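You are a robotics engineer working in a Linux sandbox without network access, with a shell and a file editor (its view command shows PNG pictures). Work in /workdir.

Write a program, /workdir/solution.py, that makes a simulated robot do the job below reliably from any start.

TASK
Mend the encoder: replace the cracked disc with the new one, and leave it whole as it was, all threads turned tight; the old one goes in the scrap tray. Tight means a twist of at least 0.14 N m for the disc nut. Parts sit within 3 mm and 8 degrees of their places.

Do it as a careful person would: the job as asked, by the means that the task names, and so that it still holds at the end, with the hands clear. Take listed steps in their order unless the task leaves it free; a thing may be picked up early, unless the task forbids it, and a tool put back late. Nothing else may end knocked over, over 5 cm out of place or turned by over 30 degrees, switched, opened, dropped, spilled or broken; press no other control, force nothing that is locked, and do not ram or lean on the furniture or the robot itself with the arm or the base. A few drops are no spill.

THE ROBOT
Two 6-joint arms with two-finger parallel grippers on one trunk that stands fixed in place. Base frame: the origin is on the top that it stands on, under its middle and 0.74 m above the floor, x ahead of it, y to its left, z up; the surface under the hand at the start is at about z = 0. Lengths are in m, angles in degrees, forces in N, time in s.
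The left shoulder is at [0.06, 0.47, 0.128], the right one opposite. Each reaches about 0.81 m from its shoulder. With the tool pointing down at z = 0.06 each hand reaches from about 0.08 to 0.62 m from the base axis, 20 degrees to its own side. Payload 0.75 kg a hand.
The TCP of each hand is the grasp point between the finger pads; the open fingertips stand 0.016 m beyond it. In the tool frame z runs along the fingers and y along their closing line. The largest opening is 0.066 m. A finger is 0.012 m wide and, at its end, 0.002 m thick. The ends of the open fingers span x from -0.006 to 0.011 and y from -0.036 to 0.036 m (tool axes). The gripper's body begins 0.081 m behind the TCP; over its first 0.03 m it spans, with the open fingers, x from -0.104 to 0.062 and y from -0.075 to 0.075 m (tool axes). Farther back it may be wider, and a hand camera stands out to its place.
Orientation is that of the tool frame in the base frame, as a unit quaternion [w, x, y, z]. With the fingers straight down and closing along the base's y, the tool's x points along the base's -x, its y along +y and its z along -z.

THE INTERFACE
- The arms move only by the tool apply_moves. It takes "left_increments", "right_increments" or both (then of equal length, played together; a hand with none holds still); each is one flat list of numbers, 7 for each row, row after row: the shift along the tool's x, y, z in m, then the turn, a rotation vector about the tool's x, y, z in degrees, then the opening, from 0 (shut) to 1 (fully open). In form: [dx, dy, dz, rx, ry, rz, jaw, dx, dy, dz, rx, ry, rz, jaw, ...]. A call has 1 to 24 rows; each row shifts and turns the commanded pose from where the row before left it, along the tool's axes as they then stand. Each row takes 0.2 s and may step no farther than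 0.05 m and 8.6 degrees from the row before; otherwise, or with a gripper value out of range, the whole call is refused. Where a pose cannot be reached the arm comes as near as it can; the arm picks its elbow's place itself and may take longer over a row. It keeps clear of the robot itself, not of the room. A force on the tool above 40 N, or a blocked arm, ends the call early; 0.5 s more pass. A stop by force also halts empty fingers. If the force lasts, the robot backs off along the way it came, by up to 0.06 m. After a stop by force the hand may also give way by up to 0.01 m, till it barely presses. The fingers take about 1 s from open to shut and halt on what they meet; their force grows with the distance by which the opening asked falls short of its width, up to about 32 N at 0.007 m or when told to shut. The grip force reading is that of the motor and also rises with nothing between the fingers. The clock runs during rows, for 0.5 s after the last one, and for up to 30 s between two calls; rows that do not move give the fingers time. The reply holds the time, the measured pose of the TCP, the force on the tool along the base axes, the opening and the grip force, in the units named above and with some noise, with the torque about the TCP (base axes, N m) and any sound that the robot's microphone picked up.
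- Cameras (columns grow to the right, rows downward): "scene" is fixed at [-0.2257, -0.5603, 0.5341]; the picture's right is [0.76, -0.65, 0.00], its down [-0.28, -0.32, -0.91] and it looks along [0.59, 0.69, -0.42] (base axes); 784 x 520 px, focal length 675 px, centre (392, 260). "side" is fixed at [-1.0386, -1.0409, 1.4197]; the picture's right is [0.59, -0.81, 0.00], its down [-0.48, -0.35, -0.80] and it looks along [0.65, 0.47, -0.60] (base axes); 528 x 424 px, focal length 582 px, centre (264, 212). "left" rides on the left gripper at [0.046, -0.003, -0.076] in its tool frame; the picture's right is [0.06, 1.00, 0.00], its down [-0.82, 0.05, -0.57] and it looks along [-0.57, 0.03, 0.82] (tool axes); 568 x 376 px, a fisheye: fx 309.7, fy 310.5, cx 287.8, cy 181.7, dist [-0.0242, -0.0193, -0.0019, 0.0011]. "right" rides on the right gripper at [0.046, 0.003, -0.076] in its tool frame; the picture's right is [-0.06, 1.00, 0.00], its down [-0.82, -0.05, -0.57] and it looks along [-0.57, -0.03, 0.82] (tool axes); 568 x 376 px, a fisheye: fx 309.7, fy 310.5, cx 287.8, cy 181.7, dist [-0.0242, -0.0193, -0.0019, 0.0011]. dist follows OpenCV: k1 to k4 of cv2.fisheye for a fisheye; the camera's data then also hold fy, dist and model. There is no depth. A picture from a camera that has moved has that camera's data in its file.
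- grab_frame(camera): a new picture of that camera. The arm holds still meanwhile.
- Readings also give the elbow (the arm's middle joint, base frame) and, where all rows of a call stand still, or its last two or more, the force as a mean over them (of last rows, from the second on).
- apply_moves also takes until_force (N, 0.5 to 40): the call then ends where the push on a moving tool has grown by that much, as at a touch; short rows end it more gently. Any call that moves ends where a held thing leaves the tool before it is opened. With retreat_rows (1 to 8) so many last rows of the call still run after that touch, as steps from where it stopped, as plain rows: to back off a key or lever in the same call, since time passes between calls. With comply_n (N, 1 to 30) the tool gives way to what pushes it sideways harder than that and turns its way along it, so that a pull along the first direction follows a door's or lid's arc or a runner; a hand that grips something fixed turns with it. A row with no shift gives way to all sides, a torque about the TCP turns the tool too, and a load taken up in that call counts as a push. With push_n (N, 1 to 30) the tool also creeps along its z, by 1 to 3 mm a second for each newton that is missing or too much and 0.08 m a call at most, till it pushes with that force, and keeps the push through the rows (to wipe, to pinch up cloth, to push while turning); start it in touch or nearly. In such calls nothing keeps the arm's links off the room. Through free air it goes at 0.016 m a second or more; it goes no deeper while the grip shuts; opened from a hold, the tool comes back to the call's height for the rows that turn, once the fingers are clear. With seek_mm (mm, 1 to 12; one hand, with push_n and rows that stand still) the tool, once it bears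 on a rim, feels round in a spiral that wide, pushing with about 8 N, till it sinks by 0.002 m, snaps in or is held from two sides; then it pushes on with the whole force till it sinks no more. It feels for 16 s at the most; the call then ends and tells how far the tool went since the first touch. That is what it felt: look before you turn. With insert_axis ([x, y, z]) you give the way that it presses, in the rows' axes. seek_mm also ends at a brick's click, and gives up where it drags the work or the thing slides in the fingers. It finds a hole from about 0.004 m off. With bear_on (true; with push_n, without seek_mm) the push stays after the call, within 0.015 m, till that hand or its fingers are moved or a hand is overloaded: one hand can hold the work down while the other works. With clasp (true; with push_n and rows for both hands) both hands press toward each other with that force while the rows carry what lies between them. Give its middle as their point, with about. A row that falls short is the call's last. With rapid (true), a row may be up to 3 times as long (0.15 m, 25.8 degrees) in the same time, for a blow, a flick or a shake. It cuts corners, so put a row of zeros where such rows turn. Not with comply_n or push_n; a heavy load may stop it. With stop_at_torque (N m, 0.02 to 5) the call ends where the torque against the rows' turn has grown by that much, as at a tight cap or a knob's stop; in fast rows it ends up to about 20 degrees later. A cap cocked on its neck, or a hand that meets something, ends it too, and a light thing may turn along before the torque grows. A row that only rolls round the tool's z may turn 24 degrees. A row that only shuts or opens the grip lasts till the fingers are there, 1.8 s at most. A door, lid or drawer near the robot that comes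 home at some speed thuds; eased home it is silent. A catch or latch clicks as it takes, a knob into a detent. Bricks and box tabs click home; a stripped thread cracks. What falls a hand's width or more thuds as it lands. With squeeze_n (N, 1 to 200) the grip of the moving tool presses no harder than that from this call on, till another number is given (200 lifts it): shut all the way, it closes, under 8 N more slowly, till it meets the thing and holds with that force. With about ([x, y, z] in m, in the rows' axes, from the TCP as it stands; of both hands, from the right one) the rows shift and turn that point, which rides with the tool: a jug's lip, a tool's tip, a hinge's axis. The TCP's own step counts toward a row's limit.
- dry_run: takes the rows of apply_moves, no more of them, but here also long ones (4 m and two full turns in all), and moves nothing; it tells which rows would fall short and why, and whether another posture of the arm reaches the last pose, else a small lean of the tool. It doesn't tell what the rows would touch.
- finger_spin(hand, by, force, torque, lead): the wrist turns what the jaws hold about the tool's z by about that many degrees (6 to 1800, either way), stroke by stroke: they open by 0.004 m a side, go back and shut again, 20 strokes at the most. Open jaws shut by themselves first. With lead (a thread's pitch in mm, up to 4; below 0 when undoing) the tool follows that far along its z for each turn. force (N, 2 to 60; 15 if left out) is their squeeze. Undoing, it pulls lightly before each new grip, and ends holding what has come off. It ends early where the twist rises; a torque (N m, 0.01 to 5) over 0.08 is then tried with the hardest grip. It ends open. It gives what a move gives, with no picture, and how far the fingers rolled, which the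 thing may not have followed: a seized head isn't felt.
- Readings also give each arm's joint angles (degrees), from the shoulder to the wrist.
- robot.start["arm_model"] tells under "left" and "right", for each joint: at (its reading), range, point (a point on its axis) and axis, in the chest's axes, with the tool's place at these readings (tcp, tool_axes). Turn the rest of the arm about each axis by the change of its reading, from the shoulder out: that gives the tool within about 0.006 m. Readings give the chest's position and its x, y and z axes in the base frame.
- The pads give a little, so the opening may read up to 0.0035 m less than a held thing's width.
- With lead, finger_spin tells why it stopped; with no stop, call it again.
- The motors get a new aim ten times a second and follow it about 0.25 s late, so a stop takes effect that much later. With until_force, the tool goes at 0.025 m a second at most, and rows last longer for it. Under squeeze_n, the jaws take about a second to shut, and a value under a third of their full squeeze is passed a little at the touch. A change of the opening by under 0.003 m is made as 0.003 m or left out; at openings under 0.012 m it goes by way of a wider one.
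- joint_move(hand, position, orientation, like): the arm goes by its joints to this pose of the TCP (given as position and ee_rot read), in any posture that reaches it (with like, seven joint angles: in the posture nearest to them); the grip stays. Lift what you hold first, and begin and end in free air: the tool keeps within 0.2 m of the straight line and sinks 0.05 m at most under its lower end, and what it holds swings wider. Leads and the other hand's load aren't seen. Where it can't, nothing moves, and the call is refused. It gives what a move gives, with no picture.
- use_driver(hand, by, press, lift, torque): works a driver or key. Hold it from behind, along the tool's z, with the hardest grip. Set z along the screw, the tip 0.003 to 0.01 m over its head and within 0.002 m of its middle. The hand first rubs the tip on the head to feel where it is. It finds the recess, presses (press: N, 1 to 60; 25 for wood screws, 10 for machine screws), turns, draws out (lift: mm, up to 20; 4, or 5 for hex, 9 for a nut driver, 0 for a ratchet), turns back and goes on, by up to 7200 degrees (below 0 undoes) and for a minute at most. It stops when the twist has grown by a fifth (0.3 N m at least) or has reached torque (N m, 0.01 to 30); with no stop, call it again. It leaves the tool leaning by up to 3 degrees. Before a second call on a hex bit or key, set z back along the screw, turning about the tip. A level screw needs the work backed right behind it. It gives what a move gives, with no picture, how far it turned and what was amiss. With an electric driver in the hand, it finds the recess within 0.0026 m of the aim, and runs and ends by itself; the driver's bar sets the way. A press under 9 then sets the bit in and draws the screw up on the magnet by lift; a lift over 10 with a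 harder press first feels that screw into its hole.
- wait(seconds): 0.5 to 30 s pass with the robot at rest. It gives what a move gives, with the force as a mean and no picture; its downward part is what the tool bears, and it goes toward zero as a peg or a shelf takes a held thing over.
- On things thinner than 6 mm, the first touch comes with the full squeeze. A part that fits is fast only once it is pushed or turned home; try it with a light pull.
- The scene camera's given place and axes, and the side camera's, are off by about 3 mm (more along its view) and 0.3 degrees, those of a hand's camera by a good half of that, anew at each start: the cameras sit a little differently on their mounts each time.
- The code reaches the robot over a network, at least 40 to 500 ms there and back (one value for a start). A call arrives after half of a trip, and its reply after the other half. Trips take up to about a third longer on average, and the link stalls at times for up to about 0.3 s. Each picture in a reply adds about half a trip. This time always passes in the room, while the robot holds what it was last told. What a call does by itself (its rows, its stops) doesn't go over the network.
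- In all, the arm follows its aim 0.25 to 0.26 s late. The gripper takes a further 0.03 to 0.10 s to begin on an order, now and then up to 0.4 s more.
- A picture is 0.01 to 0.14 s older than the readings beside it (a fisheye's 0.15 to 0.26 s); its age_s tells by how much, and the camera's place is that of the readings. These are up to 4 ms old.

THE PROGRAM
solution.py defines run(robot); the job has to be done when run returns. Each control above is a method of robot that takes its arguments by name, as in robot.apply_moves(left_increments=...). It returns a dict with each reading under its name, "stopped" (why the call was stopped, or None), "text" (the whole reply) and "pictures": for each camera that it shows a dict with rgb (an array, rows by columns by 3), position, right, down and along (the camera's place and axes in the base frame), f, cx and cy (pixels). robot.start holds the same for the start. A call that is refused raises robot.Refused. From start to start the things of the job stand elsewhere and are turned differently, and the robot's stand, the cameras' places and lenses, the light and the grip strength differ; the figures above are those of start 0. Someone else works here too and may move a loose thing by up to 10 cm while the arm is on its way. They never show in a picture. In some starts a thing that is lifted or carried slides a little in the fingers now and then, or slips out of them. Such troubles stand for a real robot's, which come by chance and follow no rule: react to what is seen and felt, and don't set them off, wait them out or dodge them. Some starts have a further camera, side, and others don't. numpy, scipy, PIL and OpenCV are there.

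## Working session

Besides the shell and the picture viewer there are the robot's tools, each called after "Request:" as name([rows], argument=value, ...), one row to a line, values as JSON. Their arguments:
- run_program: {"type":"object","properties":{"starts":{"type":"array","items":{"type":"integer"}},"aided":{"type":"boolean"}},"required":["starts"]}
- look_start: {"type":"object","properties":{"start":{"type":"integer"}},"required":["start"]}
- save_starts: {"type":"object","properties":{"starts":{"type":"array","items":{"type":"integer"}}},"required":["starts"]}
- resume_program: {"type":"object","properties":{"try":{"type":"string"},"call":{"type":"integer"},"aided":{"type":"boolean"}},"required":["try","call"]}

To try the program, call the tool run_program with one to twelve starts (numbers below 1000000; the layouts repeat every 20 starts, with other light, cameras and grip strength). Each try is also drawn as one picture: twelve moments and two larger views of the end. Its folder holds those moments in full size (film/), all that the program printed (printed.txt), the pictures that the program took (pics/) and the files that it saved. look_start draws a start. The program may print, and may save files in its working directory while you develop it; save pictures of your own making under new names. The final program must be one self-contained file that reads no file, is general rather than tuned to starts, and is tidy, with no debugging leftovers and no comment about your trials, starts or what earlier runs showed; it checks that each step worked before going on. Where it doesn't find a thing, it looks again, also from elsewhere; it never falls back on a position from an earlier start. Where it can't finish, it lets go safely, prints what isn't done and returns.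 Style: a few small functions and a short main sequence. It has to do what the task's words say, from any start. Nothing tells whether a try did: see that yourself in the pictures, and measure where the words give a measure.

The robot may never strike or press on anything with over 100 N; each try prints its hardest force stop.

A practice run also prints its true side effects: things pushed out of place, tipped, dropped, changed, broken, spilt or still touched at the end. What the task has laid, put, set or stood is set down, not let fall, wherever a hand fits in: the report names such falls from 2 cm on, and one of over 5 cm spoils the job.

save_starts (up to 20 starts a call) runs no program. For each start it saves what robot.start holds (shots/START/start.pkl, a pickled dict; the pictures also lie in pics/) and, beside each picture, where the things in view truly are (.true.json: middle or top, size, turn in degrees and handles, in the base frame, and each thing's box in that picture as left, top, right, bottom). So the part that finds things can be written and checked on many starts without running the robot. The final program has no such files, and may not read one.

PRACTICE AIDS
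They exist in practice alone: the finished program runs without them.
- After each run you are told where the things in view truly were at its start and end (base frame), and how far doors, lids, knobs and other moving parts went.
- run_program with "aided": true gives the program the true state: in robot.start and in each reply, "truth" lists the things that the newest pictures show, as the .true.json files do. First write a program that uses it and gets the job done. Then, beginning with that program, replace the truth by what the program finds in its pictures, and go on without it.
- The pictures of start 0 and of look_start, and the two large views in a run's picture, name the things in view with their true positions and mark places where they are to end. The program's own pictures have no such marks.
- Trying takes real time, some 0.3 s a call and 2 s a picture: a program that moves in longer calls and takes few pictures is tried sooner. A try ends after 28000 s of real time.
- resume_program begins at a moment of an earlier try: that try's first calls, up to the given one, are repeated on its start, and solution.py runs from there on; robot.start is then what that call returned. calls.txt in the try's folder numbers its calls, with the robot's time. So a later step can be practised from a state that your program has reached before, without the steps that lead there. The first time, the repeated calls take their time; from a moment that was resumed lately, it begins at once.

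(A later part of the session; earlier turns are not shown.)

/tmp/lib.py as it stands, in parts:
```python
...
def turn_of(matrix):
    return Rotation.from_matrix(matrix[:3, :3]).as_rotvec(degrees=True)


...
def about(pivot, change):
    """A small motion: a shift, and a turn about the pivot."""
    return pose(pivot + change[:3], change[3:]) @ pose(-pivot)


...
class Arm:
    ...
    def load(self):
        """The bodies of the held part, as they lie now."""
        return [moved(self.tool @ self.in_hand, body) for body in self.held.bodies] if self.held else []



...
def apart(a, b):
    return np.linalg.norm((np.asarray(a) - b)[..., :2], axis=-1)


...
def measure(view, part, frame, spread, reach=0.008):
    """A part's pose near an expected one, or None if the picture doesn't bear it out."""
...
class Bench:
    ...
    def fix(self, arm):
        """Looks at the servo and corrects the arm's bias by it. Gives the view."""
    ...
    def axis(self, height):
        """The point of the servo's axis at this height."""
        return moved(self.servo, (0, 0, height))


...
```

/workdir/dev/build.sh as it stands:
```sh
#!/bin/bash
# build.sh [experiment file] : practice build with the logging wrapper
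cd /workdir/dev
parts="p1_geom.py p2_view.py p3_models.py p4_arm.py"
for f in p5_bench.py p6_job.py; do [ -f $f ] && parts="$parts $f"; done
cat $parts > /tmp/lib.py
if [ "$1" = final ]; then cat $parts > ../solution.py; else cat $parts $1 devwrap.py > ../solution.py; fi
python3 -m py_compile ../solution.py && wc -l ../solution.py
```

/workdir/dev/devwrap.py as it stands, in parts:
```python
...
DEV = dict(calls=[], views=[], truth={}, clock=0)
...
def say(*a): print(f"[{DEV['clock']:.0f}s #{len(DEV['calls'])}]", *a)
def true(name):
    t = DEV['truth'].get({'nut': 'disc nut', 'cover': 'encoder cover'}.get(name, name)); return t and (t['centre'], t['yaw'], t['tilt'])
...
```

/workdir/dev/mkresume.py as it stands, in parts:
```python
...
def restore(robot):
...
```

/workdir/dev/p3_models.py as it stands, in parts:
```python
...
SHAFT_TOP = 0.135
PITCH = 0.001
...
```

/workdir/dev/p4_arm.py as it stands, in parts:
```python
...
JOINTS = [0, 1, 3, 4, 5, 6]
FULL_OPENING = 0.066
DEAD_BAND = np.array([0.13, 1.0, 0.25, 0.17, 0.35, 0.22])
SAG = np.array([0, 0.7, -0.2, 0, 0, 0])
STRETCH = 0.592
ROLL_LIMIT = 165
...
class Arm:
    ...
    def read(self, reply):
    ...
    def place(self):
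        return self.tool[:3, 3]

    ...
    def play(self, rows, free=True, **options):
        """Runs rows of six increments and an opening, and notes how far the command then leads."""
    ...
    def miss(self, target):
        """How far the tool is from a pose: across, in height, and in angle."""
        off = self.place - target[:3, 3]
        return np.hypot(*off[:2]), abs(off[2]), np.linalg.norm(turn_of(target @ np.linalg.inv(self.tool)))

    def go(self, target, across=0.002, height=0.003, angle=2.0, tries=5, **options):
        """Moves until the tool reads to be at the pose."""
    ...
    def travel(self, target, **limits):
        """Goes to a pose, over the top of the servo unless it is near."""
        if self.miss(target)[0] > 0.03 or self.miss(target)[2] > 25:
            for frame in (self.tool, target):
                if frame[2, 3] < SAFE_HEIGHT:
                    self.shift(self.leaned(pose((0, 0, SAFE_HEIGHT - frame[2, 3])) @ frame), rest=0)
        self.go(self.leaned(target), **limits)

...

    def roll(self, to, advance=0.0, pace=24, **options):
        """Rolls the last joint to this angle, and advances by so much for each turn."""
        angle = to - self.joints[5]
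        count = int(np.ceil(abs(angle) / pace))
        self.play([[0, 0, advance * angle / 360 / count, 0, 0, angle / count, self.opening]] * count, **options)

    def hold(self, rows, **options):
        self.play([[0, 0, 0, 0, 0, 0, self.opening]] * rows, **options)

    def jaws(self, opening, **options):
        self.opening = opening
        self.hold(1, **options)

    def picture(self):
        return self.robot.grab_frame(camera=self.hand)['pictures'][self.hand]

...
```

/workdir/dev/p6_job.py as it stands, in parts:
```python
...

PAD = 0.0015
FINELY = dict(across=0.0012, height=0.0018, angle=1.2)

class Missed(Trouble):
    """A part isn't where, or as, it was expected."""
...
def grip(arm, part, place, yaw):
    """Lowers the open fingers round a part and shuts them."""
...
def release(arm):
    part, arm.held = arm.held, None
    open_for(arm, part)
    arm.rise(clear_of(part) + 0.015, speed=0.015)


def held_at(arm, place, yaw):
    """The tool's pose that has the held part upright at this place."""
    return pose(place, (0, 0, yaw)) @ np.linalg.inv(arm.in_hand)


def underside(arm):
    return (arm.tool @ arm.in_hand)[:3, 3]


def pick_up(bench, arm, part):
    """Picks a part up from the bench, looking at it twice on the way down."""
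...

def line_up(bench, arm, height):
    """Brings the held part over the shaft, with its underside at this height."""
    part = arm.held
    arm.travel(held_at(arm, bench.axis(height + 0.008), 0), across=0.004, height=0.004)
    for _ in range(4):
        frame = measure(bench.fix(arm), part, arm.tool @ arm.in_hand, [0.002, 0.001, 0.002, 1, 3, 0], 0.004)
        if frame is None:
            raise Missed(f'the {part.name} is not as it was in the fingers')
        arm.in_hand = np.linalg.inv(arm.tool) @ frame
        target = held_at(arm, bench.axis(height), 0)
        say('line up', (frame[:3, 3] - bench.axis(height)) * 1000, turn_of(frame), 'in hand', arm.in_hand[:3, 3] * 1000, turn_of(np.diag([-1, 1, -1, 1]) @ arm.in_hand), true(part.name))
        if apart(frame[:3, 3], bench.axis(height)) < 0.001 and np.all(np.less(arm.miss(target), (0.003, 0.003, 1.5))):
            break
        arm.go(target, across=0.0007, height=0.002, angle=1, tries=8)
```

```bash
cd /workdir/dev; cat devwrap.py mkresume.py calls.py notes.py load.py; cat e11.py e12.py e13.py
```

```text
# ---- practice only
import pickle, atexit, time as _time
np.set_printoptions(suppress=True, precision=2, linewidth=220)
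DEV = dict(calls=[], views=[], truth={}, clock=0)
class Logged:
    def __init__(s, robot):
        s.robot, s.start, s.Refused = robot, robot.start, robot.Refused
        DEV['start'] = {k: v for k, v in robot.start.items() if k != 'pictures'}
        s.note(robot.start)
    def note(s, r):
        for t in r.get('truth') or []: DEV['truth'][t['name']] = t
        DEV['clock'] = r.get('clock', DEV['clock'])
    def __getattr__(s, name):
        def call(**kw):
            snapshot(); r = getattr(s.robot, name)(**kw); s.note(r)
            DEV['calls'].append((name, kw, {k: v for k, v in r.items() if k != 'pictures'}))
            extra = [l for l in r['text'].split('\n') if l.startswith(('heard', 'stopped'))]
            if extra: say('  #', len(DEV['calls']), ' | '.join(extra)[:150])
            return r
        return call
def say(*a): print(f"[{DEV['clock']:.0f}s #{len(DEV['calls'])}]", *a)
def true(name):
    t = DEV['truth'].get({'nut': 'disc nut', 'cover': 'encoder cover'}.get(name, name)); return t and (t['centre'], t['yaw'], t['tilt'])
_look = Arm.view
def _view(self, picture, joints):
    v = _look(self, picture, joints)
    v.number = len(DEV['views'])
    DEV['views'].append(dict(picture=dict(picture, rgb=cv2.imencode('.png', picture['rgb'])[1]), bench=self.bench, tool=v.tool, mount=self.mount, gap=self.gap, hand=self.hand, joints=joints, bias=self.bias, call=len(DEV['calls']),
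                             held=self.held and self.held.name, in_hand=self.in_hand, truth=dict(DEV['truth'])))
    return v
Arm.view = _view
_shift = Arm.shift
DEV['shifts'] = []
def _logged_shift(self, target, *a, **k):
    q0, l0 = self.joints, self.lead; goal = self.inverse(target, self.joints + self.bias) - self.bias
    try: _shift(self, target, *a, **k)
    finally: DEV['shifts'].append(dict(hand=self.hand, q0=q0, lead0=l0, goal=goal, q1=self.joints, lead1=self.lead, off=self.place - target[:3, 3], k=k, stopped=self.stopped, call=len(DEV['calls']), F=self.force))
Arm.shift = _logged_shift
DEV['notes'] = []
def note(view, name, frame): DEV['notes'].append((view.number, name, frame, view.tool))
DEV['states'] = {}
def keep(bench): DEV_BENCH.append(bench)
DEV_BENCH = []
def snapshot():
    if not DEV_BENCH: return
    b = DEV_BENCH[0]
    DEV['states'][len(DEV['calls'])] = dict(
        servo=b.servo, worker=b.worker and b.worker.hand,
        things={t.name: (t.place, getattr(t, 'fitted', None)) for t in b.parts + [b.scrap]},
        arms={a.hand: dict(bias=a.bias, lead=a.lead, opening=a.opening, held=a.held and a.held.name, in_hand=a.in_hand, bench=a.bench, mount=a.mount) for a in b.arms})
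    DEV['maps'] = dict(bare=b.bare, low=b.low, clearance=b.clearance)
_run = run
def run(robot):
    try: _run(Logged(robot))
    finally: snapshot(); pickle.dump(DEV, open('dev.pkl', 'wb'))
import sys,pickle,base64,zlib,subprocess
run,call,exp=sys.argv[1],int(sys.argv[2]),sys.argv[3]
D=pickle.load(open(f'/workdir/runs/{run}/dev.pkl','rb'))
call-=D.get('first',0)
maps={k:(v.astype('float16') if k=='clearance' else v) for k,v in D['maps'].items()}
blob=base64.b64encode(zlib.compress(pickle.dumps((D['states'][call],maps)),9)).decode()
open('/workdir/dev/_resume.py','w').write(f'''
import base64, zlib, pickle
def restore(robot):
    state, maps = pickle.loads(zlib.decompress(base64.b64decode({blob!r})))
    DEV['first'] = {int(sys.argv[2])}
    b = Bench(robot); keep(b)
    b.servo = state['servo']; b.bare, b.low, b.clearance = maps['bare'], maps['low'], maps['clearance'].astype(float)
    things = {{t.name: t for t in b.parts + [b.scrap]}}
    for n, (place, fitted) in state['things'].items(): things[n].place, things[n].fitted = place, fitted
    for a in b.arms:
        for k, v in state['arms'][a.hand].items(): setattr(a, k, v)
        a.held = a.held and things[a.held]
        if a.hand == state['worker']: b.worker = a
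    return b
'''+open('/workdir/dev/'+exp).read())
subprocess.run(['/workdir/dev/build.sh','_resume.py'])
import sys,pickle,numpy as np
np.set_printoptions(suppress=True,precision=1,linewidth=250,sign=' ',floatmode='fixed')
D=pickle.load(open(f'/workdir/runs/{sys.argv[1]}/dev.pkl','rb')); a,b=int(sys.argv[2]),int(sys.argv[3])
for n,(name,kw,r) in enumerate(D['calls'],1):
    if a<=n<=b and name=='apply_moves':
        h='right' if 'right_increments' in kw else 'left'; rows=np.reshape(kw[h+'_increments'],(-1,7))
        print(n,h[0],f"{r['clock']:6.1f}",len(rows),'cmd',rows[:,:3].sum(0)*1000,rows[:,3:6].sum(0),f'{rows[-1,6]*66:.0f}','pos',np.array(r[h+'_position'])*1000,'F',np.array(r[h+'_wrist_force']),'T',[f'{t:.2f}' for t in r[h+'_wrist_torque']][2],f"gap {r[h+'_finger_gap']*1000:.1f} q6 {r[h+'_joint angles'][6]}",{k:v for k,v in kw.items() if 'incr' not in k},(r['stopped'] or '')[:20])
    elif a<=n<=b: print(n,name)
exec(open('/workdir/dev/load.py').read())
# notes.py RUN view... : overlays
D=load(sys.argv[1]); parts={p.name:p for p in (make_cover(),make_nut(),make_disc('cracked disc',0,0),make_disc('new disc',0,0))}
ims=[]; nums=[int(a) for a in sys.argv[2:]] or sorted({n[0] for n in D['notes']})
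for k in nums:
    v=mkview(D['views'][k]); items=[]; im=None
    for n,name,F,tool in D['notes']:
        if n==k:
            F=v.tool@np.linalg.inv(tool)@F
            items.append((servo_marks(name!='servo') if name.startswith('servo') else parts[name].marks,F))
    im=overlay(v.rgb,v,items,2); cv2.putText(im,str(k),(10,40),0,1.2,(255,255,0),2)
    ims.append(im[:560,200:940] if len(nums)>2 else im)
sheet(ims,min(3,len(ims)) if len(ims)!=4 else 2)
import sys,pickle
sys.path.insert(0,'/tmp')
exec(open('/tmp/lib.py').read())
exec(open('/workdir/dev/dbg.py').read())
def load(d):
    return pickle.load(open(f'/workdir/runs/{d}/dev.pkl','rb'))
def mkview(e):
    p=dict(e['picture'],rgb=cv2.imdecode(e['picture']['rgb'],1))
    v=View(p,e['bench'],e['tool'],e['mount'],e['gap']); v.rgb=p['rgb']; v.e=e
    return v
def run(robot):
    b = restore(robot); arm = b.worker
    line_up(b, arm, SHAFT_TOP + 0.005)
    for k in range(4):
        arm.play([[0,0,0,0,0,0,0]]*4, push_n=4)
        say('push', (underside(arm)-b.axis(0))*1000, arm.force, arm.text)
    b.fix(arm); say(true('new disc'))
def run(robot):
    b = restore(robot); arm = b.worker; nut=b.nut
    def rep(tag): say(tag, ((arm.tool@arm.in_hand)[:3,3]-b.axis(0))*1000, 'F',arm.force, 'T %.2f'%arm.twist, 'gap %.1f'%(arm.gap*1000), 'q6 %.1f'%arm.joints[5], arm.stopped)
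    for k in range(2): arm.hold(6, push_n=4); rep('push')
    for k in range(2): arm.hold(2); rep('rest')
    release(arm); b.new.fitted=True
    pick_up(b, arm, nut)
    line_up(b, arm, SHAFT_TOP + 0.005)
    for k in range(3): arm.hold(6, push_n=3); rep('push')
    b.fix(arm); say(true('nut'))
def run(robot):
    b = restore(robot); arm = b.worker; nut=b.nut
    def rep(tag): say(tag, (arm.place-b.axis(0))*1000, 'F',arm.force, 'T %.2f'%arm.twist, 'gap %.1f'%(arm.gap*1000), 'q6 %.1f'%arm.joints[5], arm.stopped)
    arm.roll(-ROLL_LIMIT, push_n=3); rep('back')
    height=0.132
    for k in range(8):
        start=arm.joints[5]
        arm.roll(ROLL_LIMIT, PITCH, stop_at_torque=0.1); rep('stroke')
        height -= (arm.joints[5]-start)/360*PITCH
        if arm.stopped: say(arm.text); break
        arm.held=None; arm.jaws(nut.width+0.01); arm.roll(-ROLL_LIMIT)
        grip(arm, nut, b.axis(height), arm.yaw)
    arm.hold(3); rep('rest')
    arm.picture(); say(DEV['truth']['disc nut'])
```

```bash
cd /workdir/dev; python3 - <<'E'
import pickle
for run in ('015_start0','016_start0','017_start0'):
    D=pickle.load(open(f'/workdir/runs/{run}/dev.pkl','rb'))
    for n,(name,kw,r) in enumerate(D['calls'],1):
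        if 'push_n' in kw:
            print(run,n,{k:v for k,v in kw.items() if 'incr' not in k}); print(r['text'][:900]); print(list(r.keys())); break
E
python3 calls.py 015_start0 1 20; python3 calls.py 016_start0 1 50; python3 calls.py 017_start0 1 20; cat /workdir/runs/016_start0/printed.txt
```

```text
015_start0 8 {'push_n': 4}
clock: 238.1
left_position: [0.2462, 0.3255, 0.2808]
left_ee_rot: [0.003, 0.032, 0.999, -0.009]
left_wrist_force: [0.8, 0.3, 0.2]
left_mean force: [-0.08, -0.1, 0.18]
left_wrist_torque: [-0.03, 0.04, 0.02]
left_finger_gap: 0.0659
left_grasp_force: 0.1
left_joint angles: [37.3, -23.0, 0.0, 102.8, 0.6, 99.3, 33.7]
left_elbow: [0.0102, 0.5079, 0.427]
right_position: [0.2801, -0.0662, 0.1527]
right_ee_rot: [0.05, -0.01, 0.999, -0.009]
right_wrist_force: [4.5, 7.0, 1.3]
right_mean force: [4.4, 8.7, 1.33]
right_wrist_torque: [-0.13, 0.05, 0.06]
right_finger_gap: 0.0164
right_grasp_force: 21.8
right_joint angles: [63.8, 19.6, 0.0, 78.0, -5.7, 80.9, 63.4]
right_elbow: [0.129, -0.329, 0.3909]
right joints allow a turn about the tool's z of: [110.0, -230.0]
chest position: [-0.0001, -0.0, 0.128]
chest axes: [[1.0, 0.0, 0.0], [0.0, 1.0, 0.0], [0.0, 0.0, 1.0]]
['stopped', 'text', 'clock', 'left_position', 'left_ee_rot', 'left_wrist_force', 'left_mean force', 'left_wrist_torque', 'left_finger_gap', 'left_grasp_force', 'left_joint angles', 'left_elbow', 'right_position', 'right_ee_rot', 'right_wrist_force', 'right_mean force', 'right_wrist_torque', 'right_finger_gap', 'right_grasp_force', 'right_joint angles', 'right_elbow', "right joints allow a turn about the tool's z of", 'chest position', 'chest axes', 'truth']
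016_start0 1 {'push_n': 4}
clock: 244.1
left_position: [0.2464, 0.3254, 0.2809]
left_ee_rot: [0.003, 0.031, 0.999, -0.009]
left_wrist_force: [0.0, -0.6, 0.3]
left_mean force: [-0.08, -0.04, -0.07]
left_wrist_torque: [0.0, 0.04, -0.04]
left_finger_gap: 0.0659
left_grasp_force: 0.1
left_joint angles: [37.3, -23.0, 0.0, 102.8, 0.6, 99.3, 33.7]
left_elbow: [0.0098, 0.5079, 0.427]
right_position: [0.281, -0.0659, 0.1336]
right_ee_rot: [0.053, -0.011, 0.999, 0.001]
right_wrist_force: [-1.2, 2.9, 9.5]
right_mean force: [-1.38, 1.63, 6.87]
right_wrist_torque: [-0.23, 0.18, 0.04]
right_finger_gap: 0.0164
right_grasp_force: 21.7
right_joint angles: [63.7, 19.5, 0.0, 81.9, -5.6, 75.9, 63.6]
right_elbow: [0.1289, -0.3299, 0.391]
right joints allow a turn about the tool's z of: [110.0, -230.0]
chest position: [-0.0001, -0.0, 0.128]
chest axes: [[1.0, 0.0, 0.0001], [0.0, 1.0, 0.0], [-0.0001, 0.0, 1.0]]
['stopped', 'text', 'clock', 'left_position', 'left_ee_rot', 'left_wrist_force', 'left_mean force', 'left_wrist_torque', 'left_finger_gap', 'left_grasp_force', 'left_joint angles', 'left_elbow', 'right_position', 'right_ee_rot', 'right_wrist_force', 'right_mean force', 'right_wrist_torque', 'right_finger_gap', 'right_grasp_force', 'right_joint angles', 'right_elbow', "right joints allow a turn about the tool's z of", 'chest position', 'chest axes', 'truth']
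017_start0 1 {'push_n': 3}
clock: 306.5
left_position: [0.2464, 0.3254, 0.2809]
left_ee_rot: [0.003, 0.031, 0.999, -0.009]
left_wrist_force: [0.0, -0.6, 0.3]
left_wrist_torque: [-0.01, -0.01, -0.01]
left_finger_gap: 0.0659
left_grasp_force: 0.0
left_joint angles: [37.3, -23.0, 0.0, 102.8, 0.6, 99.3, 33.7]
left_elbow: [0.0098, 0.5079, 0.427]
right_position: [0.2794, -0.0671, 0.1392]
right_ee_rot: [-0.009, 0.929, 0.364, -0.061]
right_wrist_force: [0.3, 2.6, 8.2]
right_wrist_torque: [0.08, -0.04, 0.0]
right_finger_gap: 0.0195
right_grasp_force: 31.9
right_joint angles: [59.2, 24.4, 0.0, 73.1, 5.1, 87.4, -164.0]
right_elbow: [0.1509, -0.3169, 0.377]
right joints allow a turn about the tool's z of: [340.0, -10.0]
chest position: [-0.0001, -0.0, 0.128]
chest axes: [[1.0, 0.0, 0.0001], [0.0, 1.0, 0.0], [-0.0001, 0.0, 1.0]]
['stopped', 'text', 'clock', 'left_position', 'left_ee_rot', 'left_wrist_force', 'left_wrist_torque', 'left_finger_gap', 'left_grasp_force', 'left_joint angles', 'left_elbow', 'right_position', 'right_ee_rot', 'right_wrist_force', 'right_wrist_torque', 'right_finger_gap', 'right_grasp_force', 'right_joint angles', 'right_elbow', "right joints allow a turn about the tool's z of", 'chest position', 'chest axes', 'truth']
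1 r  229.6 7 cmd [  -9.4   -6.9 -144.9] [ 0.3 -0.5  1.7] 0 pos [ 311.7 -232.0  195.6] F [ 0.5  1.3 -4.4] T 0.05 gap 16.4 q6 45.1 {} 
2 r  231.8 8 cmd [  27.3  168.2    0.2] [ 0.4  0.0  0.5] 0 pos [280.7 -65.1 198.3] F [-3.8 -9.8 -4.5] T 0.04 gap 16.4 q6 62.7 {} 
3 r  233.6 6 cmd [ 1.8 -2.6 17.4] [-2.0 -0.6 -0.0] 0 pos [281.6 -63.1 170.9] F [ 2.6  4.9  0.8] T 0.02 gap 16.4 q6 62.9 {} 
4 grab_frame
5 r  235.1 4 cmd [ 3.2 -2.5 10.6] [-0.1 -1.1 -0.2] 0 pos [281.8 -67.1 158.8] F [ 5.0  9.3  2.5] T 0.01 gap 16.4 q6 63.2 {} 
6 r  236.5 4 cmd [ 1.5  0.7 -1.4] [-0.0 -0.3 -0.4] 0 pos [280.6 -66.4 159.2] F [ 5.5  9.3  2.3] T -0.05 gap 16.4 q6 63.4 {} 
7 grab_frame
8 r  238.1 4 cmd [ 0.0  0.0  0.0] [ 0.0  0.0  0.0] 0 pos [280.1 -66.2 152.7] F [ 4.5  7.0  1.3] T 0.06 gap 16.4 q6 63.4 {'push_n': 4} 
9 r  239.5 4 cmd [ 0.0  0.0  0.0] [ 0.0  0.0  0.0] 0 pos [280.6 -66.0 146.2] F [ 2.6  7.1  2.2] T 0.02 gap 16.4 q6 63.5 {'push_n': 4} 
10 r  240.8 4 cmd [ 0.0  0.0  0.0] [ 0.0  0.0  0.0] 0 pos [281.0 -66.3 138.5] F [ 1.1  4.9  2.9] T 0.01 gap 16.4 q6 63.5 {'push_n': 4} 
11 r  242.2 4 cmd [ 0.0  0.0  0.0] [ 0.0  0.0  0.0] 0 pos [280.7 -66.0 133.5] F [ 0.0  3.9  9.9] T 0.02 gap 16.4 q6 63.5 {'push_n': 4} 
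12 grab_frame
1 r  244.1 6 cmd [ 0.0  0.0  0.0] [ 0.0  0.0  0.0] 0 pos [281.0 -65.9 133.6] F [-1.2  2.9  9.5] T 0.04 gap 16.4 q6 63.6 {'push_n': 4} 
2 r  245.9 6 cmd [ 0.0  0.0  0.0] [ 0.0  0.0  0.0] 0 pos [281.0 -65.9 133.6] F [-0.7  1.3  9.3] T -0.02 gap 16.4 q6 63.6 {'push_n': 4} 
3 r  246.8 2 cmd [ 0.0  0.0  0.0] [ 0.0  0.0  0.0] 0 pos [281.0 -65.9 133.6] F [-0.1  2.7  9.7] T 0.00 gap 16.4 q6 63.6 {} 
4 r  247.8 2 cmd [ 0.0  0.0  0.0] [ 0.0  0.0  0.0] 0 pos [281.0 -65.9 133.6] F [-1.1  2.6  8.8] T -0.01 gap 16.4 q6 63.6 {} 
5 r  248.8 1 cmd [ 0.0  0.0  0.0] [ 0.0  0.0  0.0] 33 pos [283.0 -66.3 133.0] F [ 1.8  2.7  2.8] T -0.02 gap 33.5 q6 63.6 {} 
6 r  251.0 8 cmd [ -4.2   0.5 -33.5] [-0.0 -0.1  0.3] 33 pos [282.6 -68.1 154.1] F [-0.9 -2.8 -4.1] T 0.02 gap 33.5 q6 63.2 {} 
7 r  251.8 1 cmd [ 0.0  0.0  0.0] [ 0.0  0.0  0.0] 37 pos [282.5 -68.4 154.6] F [-2.4 -2.1 -3.3] T 0.01 gap 36.7 q6 63.2 {} 
8 r  253.3 5 cmd [ -4.5  -1.1 -44.7] [ 0.1  0.0  0.5] 37 pos [283.5 -67.2 193.8] F [-0.4 -0.8 -3.7] T 0.01 gap 36.7 q6 63.0 {} 
9 r  255.5 8 cmd [  77.9  159.1   15.0] [-14.5  -1.0   1.1] 37 pos [ 208.3   88.9  199.7] F [ -2.4 -13.6  -5.2] T 0.04 gap 36.7 q6 76.3 {} 
10 r  257.7 8 cmd [ 15.0 -19.1 103.0] [12.4  3.5 -1.2] 37 pos [ 205.0   88.4   94.6] F [ -1.9 -10.2  -0.2] T 0.01 gap 36.7 q6 76.1 {} 
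11 grab_frame
12 r  259.9 7 cmd [ 0.6 -6.6 64.9] [ 3.4  0.5 -0.4] 37 pos [ 206.4   82.9   29.9] F [-2.8 -9.8  0.0] T 0.00 gap 36.7 q6 76.1 {} 
13 r  261.3 4 cmd [ -1.4   4.8 -22.6] [-2.5 -0.3  0.1] 37 pos [ 206.7   85.0   33.2] F [ 1.3  3.9 -1.2] T 0.01 gap 36.7 q6 76.1 {} 
14 r  262.7 4 cmd [ 1.0 -0.1 -6.0] [-0.3 -0.4 -0.3] 37 pos [ 206.5   84.7   36.2] F [  3.4  17.8   0.0] T -0.07 gap 36.7 q6 75.9 {} 
15 r  264.1 4 cmd [-1.0 -2.5 -3.0] [ 0.3  0.4  0.4] 37 pos [ 205.8   82.0   37.6] F [ 0.4 -0.9 -3.9] T -0.02 gap 36.7 q6 75.7 {} 
16 r  265.4 4 cmd [-0.4  2.9 -1.7] [-1.0 -0.2  0.4] 37 pos [ 206.4   85.6   39.9] F [ 1.9  8.6 -1.2] T 0.00 gap 36.7 q6 76.1 {} 
17 grab_frame
18 r  267.6 7 cmd [ 3.3 -3.8 43.3] [ 2.0  0.2 -0.9] 37 pos [ 206.9   86.5   24.2] F [ 0.0  2.3  2.8] T -0.01 gap 36.7 q6 75.7 {} 
19 r  268.9 4 cmd [ 1.2 -1.5  7.7] [ 0.7  0.2  0.4] 37 pos [ 207.0   85.3   15.6] F [-0.2  0.2  7.1] T 0.02 gap 36.7 q6 76.1 {} 
20 r  270.1 1 cmd [ 0.0  0.0  0.0] [ 0.0  0.0  0.0] 0 pos [ 207.2   83.8   15.6] F [ 1.1  5.0  9.8] T 0.04 gap 20.3 q6 76.0 {'squeeze_n': 200} 
21 r  272.1 7 cmd [ -4.1   1.5 -50.7] [-1.5 -0.4  0.5] 0 pos [ 206.6   80.5   35.5] F [ 1.0 -0.1 -3.7] T -0.01 gap 20.3 q6 75.9 {} 
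22 r  274.3 8 cmd [ -14.2   10.9 -163.2] [-14.5  -3.6   1.2] 0 pos [ 205.9   78.8  201.6] F [-0.4  0.0 -4.6] T 0.02 gap 20.3 q6 76.1 {} 
23 r  276.4 8 cmd [ -75.3 -146.1  -10.1] [14.0  3.1 -1.1] 0 pos [281.5 -65.8 208.0] F [  4.4  10.2   2.8] T 0.02 gap 20.3 q6 61.8 {} 
24 r  278.4 7 cmd [  2.2   3.3  50.0] [ 1.9 -0.0 -0.4] 0 pos [282.8 -66.7 173.4] F [ 1.3  2.0  3.0] T 0.00 gap 20.3 q6 62.2 {} 
25 r  279.8 4 cmd [ 2.8  1.7  6.5] [ 1.0  0.9 -0.0] 0 pos [280.5 -66.4 164.4] F [-3.2 -7.4 -2.2] T -0.02 gap 20.3 q6 62.3 {} 
26 grab_frame
27 r  281.3 4 cmd [-2.0 -0.7  9.0] [-0.0  3.5 -0.0] 0 pos [281.1 -67.4 156.0] F [-5.6 -7.2 -3.1] T -0.02 gap 20.3 q6 61.0 {} 
28 r  282.7 4 cmd [-0.4  0.9  0.5] [ 0.0  0.0 -0.2] 0 pos [282.1 -66.4 154.7] F [-3.9 -7.1 -2.5] T -0.01 gap 20.3 q6 61.0 {} 
29 grab_frame
30 r  284.3 4 cmd [-0.3 -0.2  0.3] [-0.0  2.1 -0.1] 0 pos [282.5 -66.3 154.5] F [-3.8 -7.3 -2.6] T 0.01 gap 20.3 q6 59.6 {} 
31 r  285.7 4 cmd [  2.5  -0.0 -13.3] [-1.9 -1.2  0.1] 0 pos [282.1 -64.8 154.7] F [ 4.2  5.5  0.0] T 0.03 gap 20.3 q6 59.6 {} 
32 r  287.1 4 cmd [ 1.0 -4.0 -0.4] [ 0.8  0.1  0.4] 0 pos [282.3 -66.4 155.2] F [ 6.3  9.0  0.1] T 0.00 gap 20.3 q6 60.1 {} 
33 grab_frame
34 r  288.6 4 cmd [-2.4  0.6 14.8] [ 1.4  3.8 -0.2] 0 pos [281.3 -69.6 154.3] F [-5.8 -7.3 -3.5] T -0.02 gap 20.3 q6 58.8 {} 
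35 r  290.0 4 cmd [-1.5  4.2  0.4] [-0.5 -0.7 -0.4] 0 pos [283.8 -66.7 153.0] F [-3.5 -8.5 -3.3] T -0.03 gap 20.3 q6 58.6 {} 
36 r  291.4 4 cmd [  3.8  -2.1 -13.3] [-1.5 -0.5  0.3] 0 pos [282.0 -65.4 153.1] F [ 4.1  6.8  1.1] T 0.04 gap 20.3 q6 58.9 {} 
37 r  292.8 4 cmd [-1.5 -3.8 -0.7] [ 0.7  0.0  0.3] 0 pos [283.0 -67.7 153.8] F [ 4.4  6.7  0.0] T 0.00 gap 20.3 q6 59.0 {} 
38 r  294.1 4 cmd [ 0.1  2.4  0.0] [-0.7 -0.0 -0.4] 0 pos [283.0 -66.3 154.5] F [  5.0  10.4   0.7] T 0.01 gap 20.3 q6 59.0 {} 
39 grab_frame
40 r  295.7 4 cmd [-1.6 -0.0 14.3] [ 1.9  2.9 -0.1] 0 pos [282.9 -68.9 152.2] F [-5.0 -7.2 -2.8] T -0.01 gap 20.3 q6 58.1 {} 
41 r  297.1 4 cmd [-1.2  3.4 -0.6] [-0.8 -0.3  0.4] 0 pos [283.6 -66.8 152.9] F [-4.4 -7.6 -2.1] T -0.02 gap 20.3 q6 58.1 {} 
42 r  298.5 4 cmd [ 2.2 -3.6  2.5] [ 1.0  0.6  0.1] 0 pos [282.9 -67.6 152.8] F [-1.7 -2.2  0.7] T 0.03 gap 20.3 q6 58.1 {} 
43 r  300.2 6 cmd [ 0.0  0.0  0.0] [ 0.0  0.0  0.0] 0 pos [282.8 -67.5 144.9] F [  4.0   3.9  12.8] T -0.02 gap 20.7 q6 58.1 {'push_n': 3} 
44 r  302.0 6 cmd [ 0.0  0.0  0.0] [ 0.0  0.0  0.0] 0 pos [282.8 -67.5 144.9] F [  4.2   2.8  11.1] T 0.00 gap 20.3 q6 58.1 {'push_n': 3} 
45 r  303.8 6 cmd [ 0.0  0.0  0.0] [ 0.0  0.0  0.0] 0 pos [282.8 -67.5 144.9] F [  3.8   3.0  10.5] T 0.06 gap 20.3 q6 58.1 {'push_n': 3} 
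46 grab_frame
1 r  306.5 10 cmd [ 0.0  0.0  0.0] [   0.0    0.0 -223.1] 0 pos [279.4 -67.1 139.2] F [ 0.3  2.6  8.2] T 0.00 gap 19.5 q6 -164.0 {'push_n': 3} 
2 r  310.8 14 cmd [ 0.0  0.0  0.9] [   0.0    0.0  329.1] 0 pos [278.4 -67.9 135.3] F [ 2.2  2.9  2.8] T -0.02 gap 17.9 q6 92.3 {'stop_at_torque': 0.1} stopped in row 12 (r
3 r  312.0 3 cmd [ 0.0  0.0  0.0] [ 0.0  0.0  0.0] 0 pos [278.4 -67.9 135.2] F [ 1.2  3.1  4.0] T -0.01 gap 17.9 q6 92.1 {} 
4 grab_frame
[244s #1] push [  1.03   0.36 113.36] F [-1.2  2.9  9.5] T -0.06 gap 16.4 q6 63.5 None
[246s #2] push [  1.03   0.36 113.36] F [-0.7  1.3  9.3] T -0.01 gap 16.4 q6 63.5 None
[247s #3] rest [  1.03   0.36 113.36] F [-0.1  2.7  9.7] T -0.03 gap 16.4 q6 63.5 None
[248s #4] rest [  1.03   0.36 113.36] F [-1.1  2.6  8.8] T -0.02 gap 16.4 q6 63.5 None
[258s #11]    sight 0 nut [210.  86.] [0.88] 0.88
[258s #11]    measure 0 nut [0.68 1.  ] [208.92  85.18  -2.58] [-0.01 -0.28  0.  ]
[265s #17]    measure 1 nut [0.82 1.  ] [209.23  85.42  -4.02] [-0.01 -0.76 -0.  ]
[270s #20] grip nut gap 20.3 [ 2.33 -0.26 18.64]
[280s #26]    servo 2 [0.99 1.   1.  ] [280.83 -63.56 130.03] [ 0.   -0.07  0.78]
[280s #26]    measure 2 nut [0.74 0.45] [280.94 -63.18 148.11] [-0.17 -3.46  0.17]
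[280s #26] line up [-0.15 -0.24  8.11] [-0.17 -3.46  0.17] in hand [ 2.27 -0.23 17.5 ] [-0.04 -3.37 -0.01] ([0.273, -0.07, 0.156], 104.0, 0)
[283s #29]    servo 3 [0.98 1.   1.  ] [281.39 -63.01 129.83] [ 0.09 -0.02  0.77]
[283s #29]    measure 3 nut [0.86 0.48] [281.91 -62.82 139.05] [-0.25 -2.   -0.22]
[283s #29] line up [ 0.83  0.13 -0.95] [-0.25 -2.   -0.22] in hand [ 1.77 -0.23 17.76] [-0.09 -5.45 -0.02] ([0.274, -0.07, 0.147], 104.0, 3)
[287s #33]    servo 4 [0.91 0.83 1.  ] [281.39 -62.97 129.88] [0.02 0.26 0.89]
[287s #33]    measure 4 nut [0.93 0.22] [281.23 -62.77 140.81] [-0.36 -2.72 -0.12]
[287s #33] line up [0.14 0.17 0.81] [-0.36 -2.72 -0.12] in hand [ 1.85 -0.2  17.04] [-0.06 -7.85 -0.03] ([0.274, -0.07, 0.148], 104.0, 5)
[294s #39]    servo 5 [1.   0.89 1.  ] [281.03 -63.43 129.83] [-0.03 -0.15  0.72]
[294s #39]    measure 5 nut [0.93 0.09] [281.49 -61.88 141.4 ] [ 0.18 -1.82 -0.23]
[294s #39] line up [0.4  1.06 1.4 ] [ 0.18 -1.82 -0.23] in hand [ 1.89 -0.17 16.58] [-0.1  -9.7  -0.03] ([0.275, -0.069, 0.148], 104.0, 8)
[300s #43] push [ -0.1    0.07 132.21] F [ 4.   3.9 12.8] T 0.03 gap 20.7 q6 58.1 None
[302s #44] push [ -0.1    0.07 132.21] F [ 4.2  2.8 11.1] T 0.01 gap 20.3 q6 58.1 None
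[304s #45] push [ -0.1    0.07 132.21] F [ 3.8  3.  10.5] T -0.05 gap 20.3 q6 58.1 None
[304s #46]    servo 6 [1.   0.97 1.  ] [280.81 -62.88 130.13] [ 0.21 -0.05  0.83]
[304s #46] ([0.275, -0.07, 0.139], 104.0, 0)
```

```bash
cd /workdir/dev; python3 - <<'E'
import re
s=open('p4_arm.py').read()
old=s[s.index("    def roll(self"):s.index("    def hold(self")]
new='''    def roll(self, to, advance=0.0, pace=24, **options):
        """Rolls the last joint to this angle about the pads' middle, advancing by so much for each turn."""
        angle = to - self.joints[5]
        count = int(np.ceil(abs(angle) / pace))
        step = about(np.array([PAD, 0, 0]), np.array([0, 0, advance / 360, 0, 0, 1]) * angle / count)
        self.play([[*step[:3, 3], *turn_of(step), self.opening]] * count, **options)

'''
s=s.replace(old,new).replace("FULL_OPENING = 0.066\n","FULL_OPENING = 0.066\nPAD = 0.0015\n")
open('p4_arm.py','w').write(s)
s=open('p6_job.py').read()
s=s.replace("PAD = 0.0015\n","")
s=s[:s.index("def line_up")]+'''def line_up(bench, arm, height):
    """Brings the held part over the shaft, with its underside at this height."""
    part = arm.held
    arm.travel(held_at(arm, bench.axis(height + 0.008), 0), across=0.004, height=0.004)
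    for _ in range(4):
        frame = measure(bench.fix(arm), part, arm.tool @ arm.in_hand, [0.002, 0.001, 0.002, 0, 0, 0], 0.004)
        if frame is None:
            raise Missed(f'the {part.name} is not as it was in the fingers')
        arm.in_hand = np.linalg.inv(arm.tool) @ frame
        target = held_at(arm, bench.axis(height), 0)
        say('line up', (frame[:3, 3] - bench.axis(height)) * 1000, turn_of(frame), 'in hand', arm.in_hand[:3, 3] * 1000, turn_of(np.diag([-1, 1, -1, 1]) @ arm.in_hand), true(part.name))
        if apart(frame[:3, 3], bench.axis(height)) < 0.0012 and np.all(np.less(arm.miss(target), (0.003, 0.003, 1.5))):
            break
        arm.go(target, across=0.0008, height=0.002, angle=1, tries=6)


def press(arm, force):
    """Lets the tool sink until it bears on something."""
    still = 0
    for _ in range(10):
        before = arm.place[2]
        arm.hold(5, push_n=force)
        still = still + 1 if before - arm.place[2] < 0.001 else 0
        if still > (0 if arm.force[2] > 7 else 2):
            break
'''
open('p6_job.py','w').write(s)
E
cat > e14.py <<'E'
def run(robot):
    b = restore(robot); arm = b.worker; nut=b.nut
    def rep(tag): say(tag, (arm.place-b.axis(0))*1000, 'F',arm.force, 'T %.2f'%arm.twist, 'gap %.1f'%(arm.gap*1000), 'q6 %.1f'%arm.joints[5], arm.stopped, true('nut'))
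    release(arm); b.new.fitted=True
    pick_up(b, arm, nut)
    line_up(b, arm, SHAFT_TOP + 0.005)
    press(arm, 3); rep('push'); say(underside(arm)*1000)
    height=0.132
    for k in range(8):
        start=arm.joints[5]
        arm.roll(ROLL_LIMIT, PITCH, stop_at_torque=0.1); rep('stroke')
        height -= (arm.joints[5]-start)/360*PITCH
        if arm.stopped: say(arm.text); break
        arm.held=None; arm.jaws(nut.width+0.01); arm.roll(-ROLL_LIMIT)
        grip(arm, nut, b.axis(height), arm.yaw)
    arm.hold(3); rep('rest')
    arm.picture(); say(DEV['truth']['disc nut'])
E
python3 mkresume.py 015_start0 146 e14.py
```

```text
1055 ../solution.py
```

Request:
resume_program(try="015_start0", call=146, aided=true)

```text
start 0: the program crashed; ended at 305 s after 43 calls; force stops 0; side effects: none; picture: runs/018_start0/film.png
truly, at the start (base frame, m): new disc middle [0.305, -0.232, 0.011], turned -68.0 degrees; encoder cover middle [0.275, -0.07, 0.123], turned -90.0 degrees; scrap top [0.285, 0.16, 0.004], turned -90.0 degrees; spares tray middle [0.305, -0.232, 0.01], turned -68.0 degrees; scrap tray middle [0.285, 0.16, 0.01], turned -90.0 degrees; leaflet middle [0.575, -0.102, 0.133], turned -97.0 degrees
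truly, at the end (base frame, m): new disc middle [0.275, -0.07, 0.12], turned -71.0 degrees; disc nut middle [0.256, 0.08, 0.007], turned -72.0 degrees; encoder cover middle [0.202, -0.22, 0.023], turned -90.0 degrees; cracked disc middle [0.396, 0.0, 0.007], turned -57.0 degrees; scrap top [0.287, 0.168, 0.004], turned -86.0 degrees; spares tray middle [0.305, -0.232, 0.01], turned -68.0 degrees; scrap tray middle [0.287, 0.168, 0.01], turned -86.0 degrees; leaflet middle [0.575, -0.102, 0.133], turned -97.0 degrees
[252s #7]    sight 0 nut [210.  86.] [0.91] 0.91
[252s #7]    measure 0 nut [0.91 1.  ] [208.97  85.28  -2.66] [-0.   -0.32  0.  ]
[260s #13]    measure 1 nut [0.77 1.  ] [208.4   85.41  -1.7 ] [ 0.02 -0.74 -0.  ]
[269s #19] grip nut gap 20.3 [ 1.09  0.74 18.81]
[278s #25]    servo 2 [1. 1. 1.] [280.45 -63.36 130.02] [ 0.07 -0.04  0.8 ]
[278s #25]    measure 2 nut [0.71 0.86] [280.81 -64.72 145.84] [-0.46  0.43 -0.26]
[278s #25] line up [-0.28 -1.78  5.84] [-0.46  0.43 -0.26] in hand [ 0.57 -0.21 19.89] [ 0.19 -0.16  0.  ] ([0.274, -0.072, 0.153], 104.0, 0)
[282s #29]    servo 3 [1. 1. 1.] [281.74 -62.91 130.06] [-0.01 -0.12  0.7 ]
[282s #29]    measure 3 nut [0.79 0.48] [281.   -63.74 137.49] [-0.13  0.19  0.06]
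[282s #29] line up [-0.08 -0.8  -2.51] [-0.13  0.19  0.06] in hand [-0.46 -0.27 21.41] [ 0.19 -0.16  0.  ] ([0.273, -0.071, 0.147], 104.0, 0)
[290s #34] push [  1.16   2.75 152.69] F [1.8 2.8 4.7] T -0.03 gap 20.3 q6 62.8 None ([0.275, -0.067, 0.14], 104.0, 2)
[290s #34] [282.94 -59.92 131.28]
[292s #35] stroke [  1.26   1.37 152.51] F [4.4 6.5 7.9] T -0.03 gap 20.3 q6 164.4 None ([0.277, -0.067, 0.14], 2.0, 2)
[293s #36]   # 36 heard: thud
[302s #41] grip nut gap 0.0 [ 1.52  0.1  18.73]
Traceback (most recent call last):
  File "solution.py", line 1054, in run
    try: _run(Logged(robot))
         ~~~~^^^^^^^^^^^^^^^
  File "solution.py", line 996, in run
    grip(arm, nut, b.axis(height), arm.yaw)
    ~~~~^^^^^^^^^^^^^^^^^^^^^^^^^^^^^^^^^^^
  File "solution.py", line 839, in grip
    raise Missed(f'the fingers missed the {part.name}')
<run_path>.Missed: the fingers missed the nut
```

```bash
cd /workdir/dev; python3 calls.py 018_start0 1 50; python3 notes.py 018_start0; grep -h "scrap tray" /workdir/runs/01[4-7]*/*.txt | cut -c1-100 | head
```

```text
1 r  243.3 1 cmd [ 0.0  0.0  0.0] [ 0.0  0.0  0.0] 33 pos [283.0 -66.4 133.0] F [ 0.8  2.7  2.7] T 0.02 gap 33.5 q6 63.7 {} 
2 r  245.5 8 cmd [ -4.0   0.1 -34.1] [-0.2 -0.2  0.4] 33 pos [283.2 -67.8 153.1] F [-0.2  0.2 -2.3] T 0.00 gap 33.5 q6 63.2 {} 
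3 r  246.3 1 cmd [ 0.0  0.0  0.0] [ 0.0  0.0  0.0] 37 pos [283.3 -67.8 153.4] F [-0.1  0.3 -1.7] T 0.01 gap 36.7 q6 63.2 {} 
4 r  247.8 5 cmd [ -4.9  -0.6 -45.7] [ 0.1 -0.0  0.4] 37 pos [284.0 -67.8 194.7] F [-0.2 -0.6 -4.2] T -0.01 gap 36.7 q6 63.0 {} 
5 r  250.0 8 cmd [  78.6  159.7   16.0] [-14.4  -0.9   1.1] 37 pos [ 207.3   88.8  201.4] F [ -3.7 -14.6  -5.0] T 0.02 gap 36.7 q6 76.3 {} 
6 r  252.2 8 cmd [ 13.8 -19.2 102.2] [12.4  3.4 -1.2] 37 pos [ 205.6   88.8   96.8] F [ -4.7 -15.6  -3.1] T 0.01 gap 36.7 q6 75.9 {} 
7 grab_frame
8 r  254.4 7 cmd [ 1.9 -6.8 65.7] [ 3.5  0.9  0.1] 37 pos [ 206.7   84.8   34.7] F [ 1.4  0.9  3.9] T 0.03 gap 36.7 q6 76.0 {} 
9 r  255.8 4 cmd [ -0.2   2.2 -17.9] [-1.6 -0.8 -0.2] 37 pos [ 207.1   84.3   34.5] F [ 1.7  5.3 -1.1] T -0.01 gap 36.7 q6 76.0 {} 
10 r  257.2 4 cmd [ 1.6  0.9 -4.8] [-0.6  0.2 -0.0] 37 pos [ 206.0   84.3   33.1] F [ 2.3 16.0 -0.3] T 0.03 gap 36.7 q6 76.1 {} 
11 r  258.6 4 cmd [-1.5 -0.0 -7.6] [-0.2 -0.4 -0.0] 37 pos [ 205.8   82.5   35.6] F [ 1.5  4.0 -3.2] T 0.00 gap 36.7 q6 76.2 {} 
12 r  259.9 4 cmd [-0.2  3.5 -3.6] [-1.2  0.1 -0.3] 37 pos [ 204.8   85.3   39.2] F [ 0.2  0.3 -3.9] T 0.02 gap 36.7 q6 76.0 {} 
13 grab_frame
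14 r  262.1 7 cmd [ 2.7 -5.3 42.5] [ 2.2  0.7  0.3] 37 pos [ 205.0   88.0   25.4] F [ 0.9  2.1  1.7] T -0.04 gap 36.7 q6 76.4 {} 
15 r  263.4 4 cmd [-0.8 -3.3  6.7] [ 0.7 -0.2 -0.5] 37 pos [ 205.5   84.3   15.5] F [ 1.0  7.4  7.3] T -0.03 gap 36.7 q6 76.0 {} 
16 r  264.8 4 cmd [-0.2  0.7 -3.2] [ 0.1  0.1  0.1] 37 pos [ 205.9   83.4   19.1] F [ -3.5 -14.3  -0.3] T -0.01 gap 36.7 q6 76.0 {} 
17 r  266.2 4 cmd [ 0.6  2.6  0.3] [-0.7  0.1 -0.0] 37 pos [ 205.8   86.5   18.3] F [ 0.6  0.0  1.3] T 0.00 gap 36.7 q6 76.0 {} 
18 r  267.6 4 cmd [ -0.9  -1.0 -17.4] [-0.8 -0.2  0.0] 37 pos [ 205.1   84.3   18.0] F [ 3.4 13.5 -1.7] T 0.00 gap 36.7 q6 76.1 {} 
19 r  268.6 1 cmd [ 0.0  0.0  0.0] [ 0.0  0.0  0.0] 0 pos [ 204.9   83.5   18.5] F [ 1.1  9.5  0.2] T -0.03 gap 20.3 q6 76.0 {'squeeze_n': 200} 
20 r  270.6 7 cmd [ -2.3   0.1 -32.7] [-0.1 -0.1  0.3] 0 pos [ 204.6   80.9   43.4] F [-0.5  0.1 -4.6] T 0.03 gap 20.3 q6 75.8 {} 
21 r  272.5 7 cmd [ -12.0    7.4 -156.0] [-13.9  -3.5   1.0] 0 pos [ 204.3   78.6  200.9] F [-0.1 -0.2 -5.0] T -0.02 gap 20.3 q6 75.9 {} 
22 r  274.7 8 cmd [ -75.0 -146.1   -8.8] [14.0  3.1 -0.7] 0 pos [279.5 -66.7 206.6] F [ 5.6  9.3  1.8] T 0.01 gap 20.3 q6 62.0 {} 
23 r  276.7 7 cmd [  1.7   3.6  49.0] [ 1.7  0.3 -0.4] 0 pos [281.4 -67.2 174.9] F [-0.1  1.5  2.5] T 0.02 gap 20.3 q6 62.3 {} 
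24 r  278.1 4 cmd [ 3.1 -0.1  9.2] [ 1.5  1.1  0.1] 0 pos [278.6 -67.7 164.4] F [-1.9 -3.5  0.4] T 0.01 gap 20.3 q6 62.7 {} 
25 grab_frame
26 r  279.6 4 cmd [-0.2  1.5  7.6] [-0.4 -0.6 -0.6] 0 pos [279.5 -66.0 157.7] F [ 0.6  1.8  3.2] T -0.03 gap 20.3 q6 62.5 {} 
27 r  281.0 4 cmd [  1.4  -3.4 -15.9] [-1.2 -0.6 -0.0] 0 pos [278.4 -67.8 157.1] F [ 5.2  8.8  1.5] T -0.02 gap 20.3 q6 62.2 {} 
28 r  282.4 4 cmd [-1.7  4.2 -2.5] [-1.2 -0.3  0.5] 0 pos [278.2 -66.8 157.7] F [-1.4 -1.5 -3.8] T 0.05 gap 20.3 q6 62.6 {} 
29 grab_frame
30 r  284.2 5 cmd [ 0.0  0.0  0.0] [ 0.0  0.0  0.0] 0 pos [279.3 -63.7 155.2] F [ 4.1  7.8  2.8] T -0.01 gap 20.3 q6 62.7 {'push_n': 3} 
31 r  285.8 5 cmd [ 0.0  0.0  0.0] [ 0.0  0.0  0.0] 0 pos [279.5 -63.7 151.5] F [ 3.9  5.9  8.3] T 0.04 gap 20.3 q6 62.7 {'push_n': 3} 
32 r  287.3 5 cmd [ 0.0  0.0  0.0] [ 0.0  0.0  0.0] 0 pos [279.5 -63.7 151.5] F [ 1.8  5.3  3.9] T 0.00 gap 20.3 q6 62.7 {'push_n': 3} 
33 r  288.9 5 cmd [ 0.0  0.0  0.0] [ 0.0  0.0  0.0] 0 pos [279.5 -63.7 151.5] F [ 1.2  4.4  4.7] T 0.04 gap 20.3 q6 62.7 {'push_n': 3} 
34 r  290.5 5 cmd [ 0.0  0.0  0.0] [ 0.0  0.0  0.0] 0 pos [279.5 -63.7 151.5] F [ 1.8  2.8  4.7] T 0.03 gap 20.3 q6 62.7 {'push_n': 3} 
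35 r  292.1 5 cmd [ 0.5 -2.6  0.3] [   0.0    0.0  102.2] 0 pos [279.6 -65.1 151.3] F [ 4.4  6.5  7.9] T 0.02 gap 20.3 q6 164.5 {'stop_at_torque': 0.1} 
36 r  293.0 1 cmd [ 0.0  0.0  0.0] [ 0.0  0.0  0.0] 31 pos [278.8 -65.6 149.8] F [ 3.2  5.0  1.9] T 0.02 gap 30.4 q6 164.9 {} 
37 r  296.4 14 cmd [ 1.8  8.4  0.0] [   0.0    0.0 -329.8] 31 pos [276.7 -64.9 148.3] F [ 2.8  5.5  3.5] T 0.03 gap 30.4 q6 -163.8 {} 
38 r  297.8 4 cmd [-2.6  2.5 14.1] [-1.3 -3.5 -0.0] 31 pos [276.8 -69.4 139.7] F [-4.1 -8.7 -2.4] T 0.02 gap 30.4 q6 -164.3 {} 
39 r  299.2 4 cmd [  2.5  -0.2 -17.0] [ 1.1  2.7  0.7] 31 pos [277.6 -67.5 140.6] F [ 1.0  1.7 -3.3] T -0.02 gap 30.4 q6 -164.2 {} 
40 r  300.5 4 cmd [-0.0  0.6 -9.5] [ 0.4  1.2  0.4] 31 pos [277.5 -67.6 149.2] F [-0.3  1.3 -4.1] T -0.01 gap 30.4 q6 -164.1 {} 
41 r  301.7 1 cmd [ 0.0  0.0  0.0] [ 0.0  0.0  0.0] 0 pos [278.2 -67.8 150.5] F [ 1.2  0.6 -2.9] T -0.01 gap 0.0 q6 -164.2 {'squeeze_n': 200} 
42 r  302.9 1 cmd [ 0.0  0.0  0.0] [ 0.0  0.0  0.0] 37 pos [278.0 -67.3 151.6] F [ 2.3  4.7 -1.4] T -0.04 gap 37.1 q6 -164.1 {} 
43 r  304.7 6 cmd [ -0.4   2.4 -32.4] [-0.1 -0.3  0.4] 37 pos [277.5 -68.4 181.5] F [ 0.4  0.5 -4.0] T 0.03 gap 37.1 q6 -163.9 {} 
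[20s #14]    sight 3 scrap tray [290. 160.] [0.62] 0.62
[20s #14]    sight 4 scrap tray [270. 172.] [0.59] 0.59
[20s #14] found scrap tray [270. 172.   0.] ([0.285, 0.16, 0.01], -90.0, 0)
```

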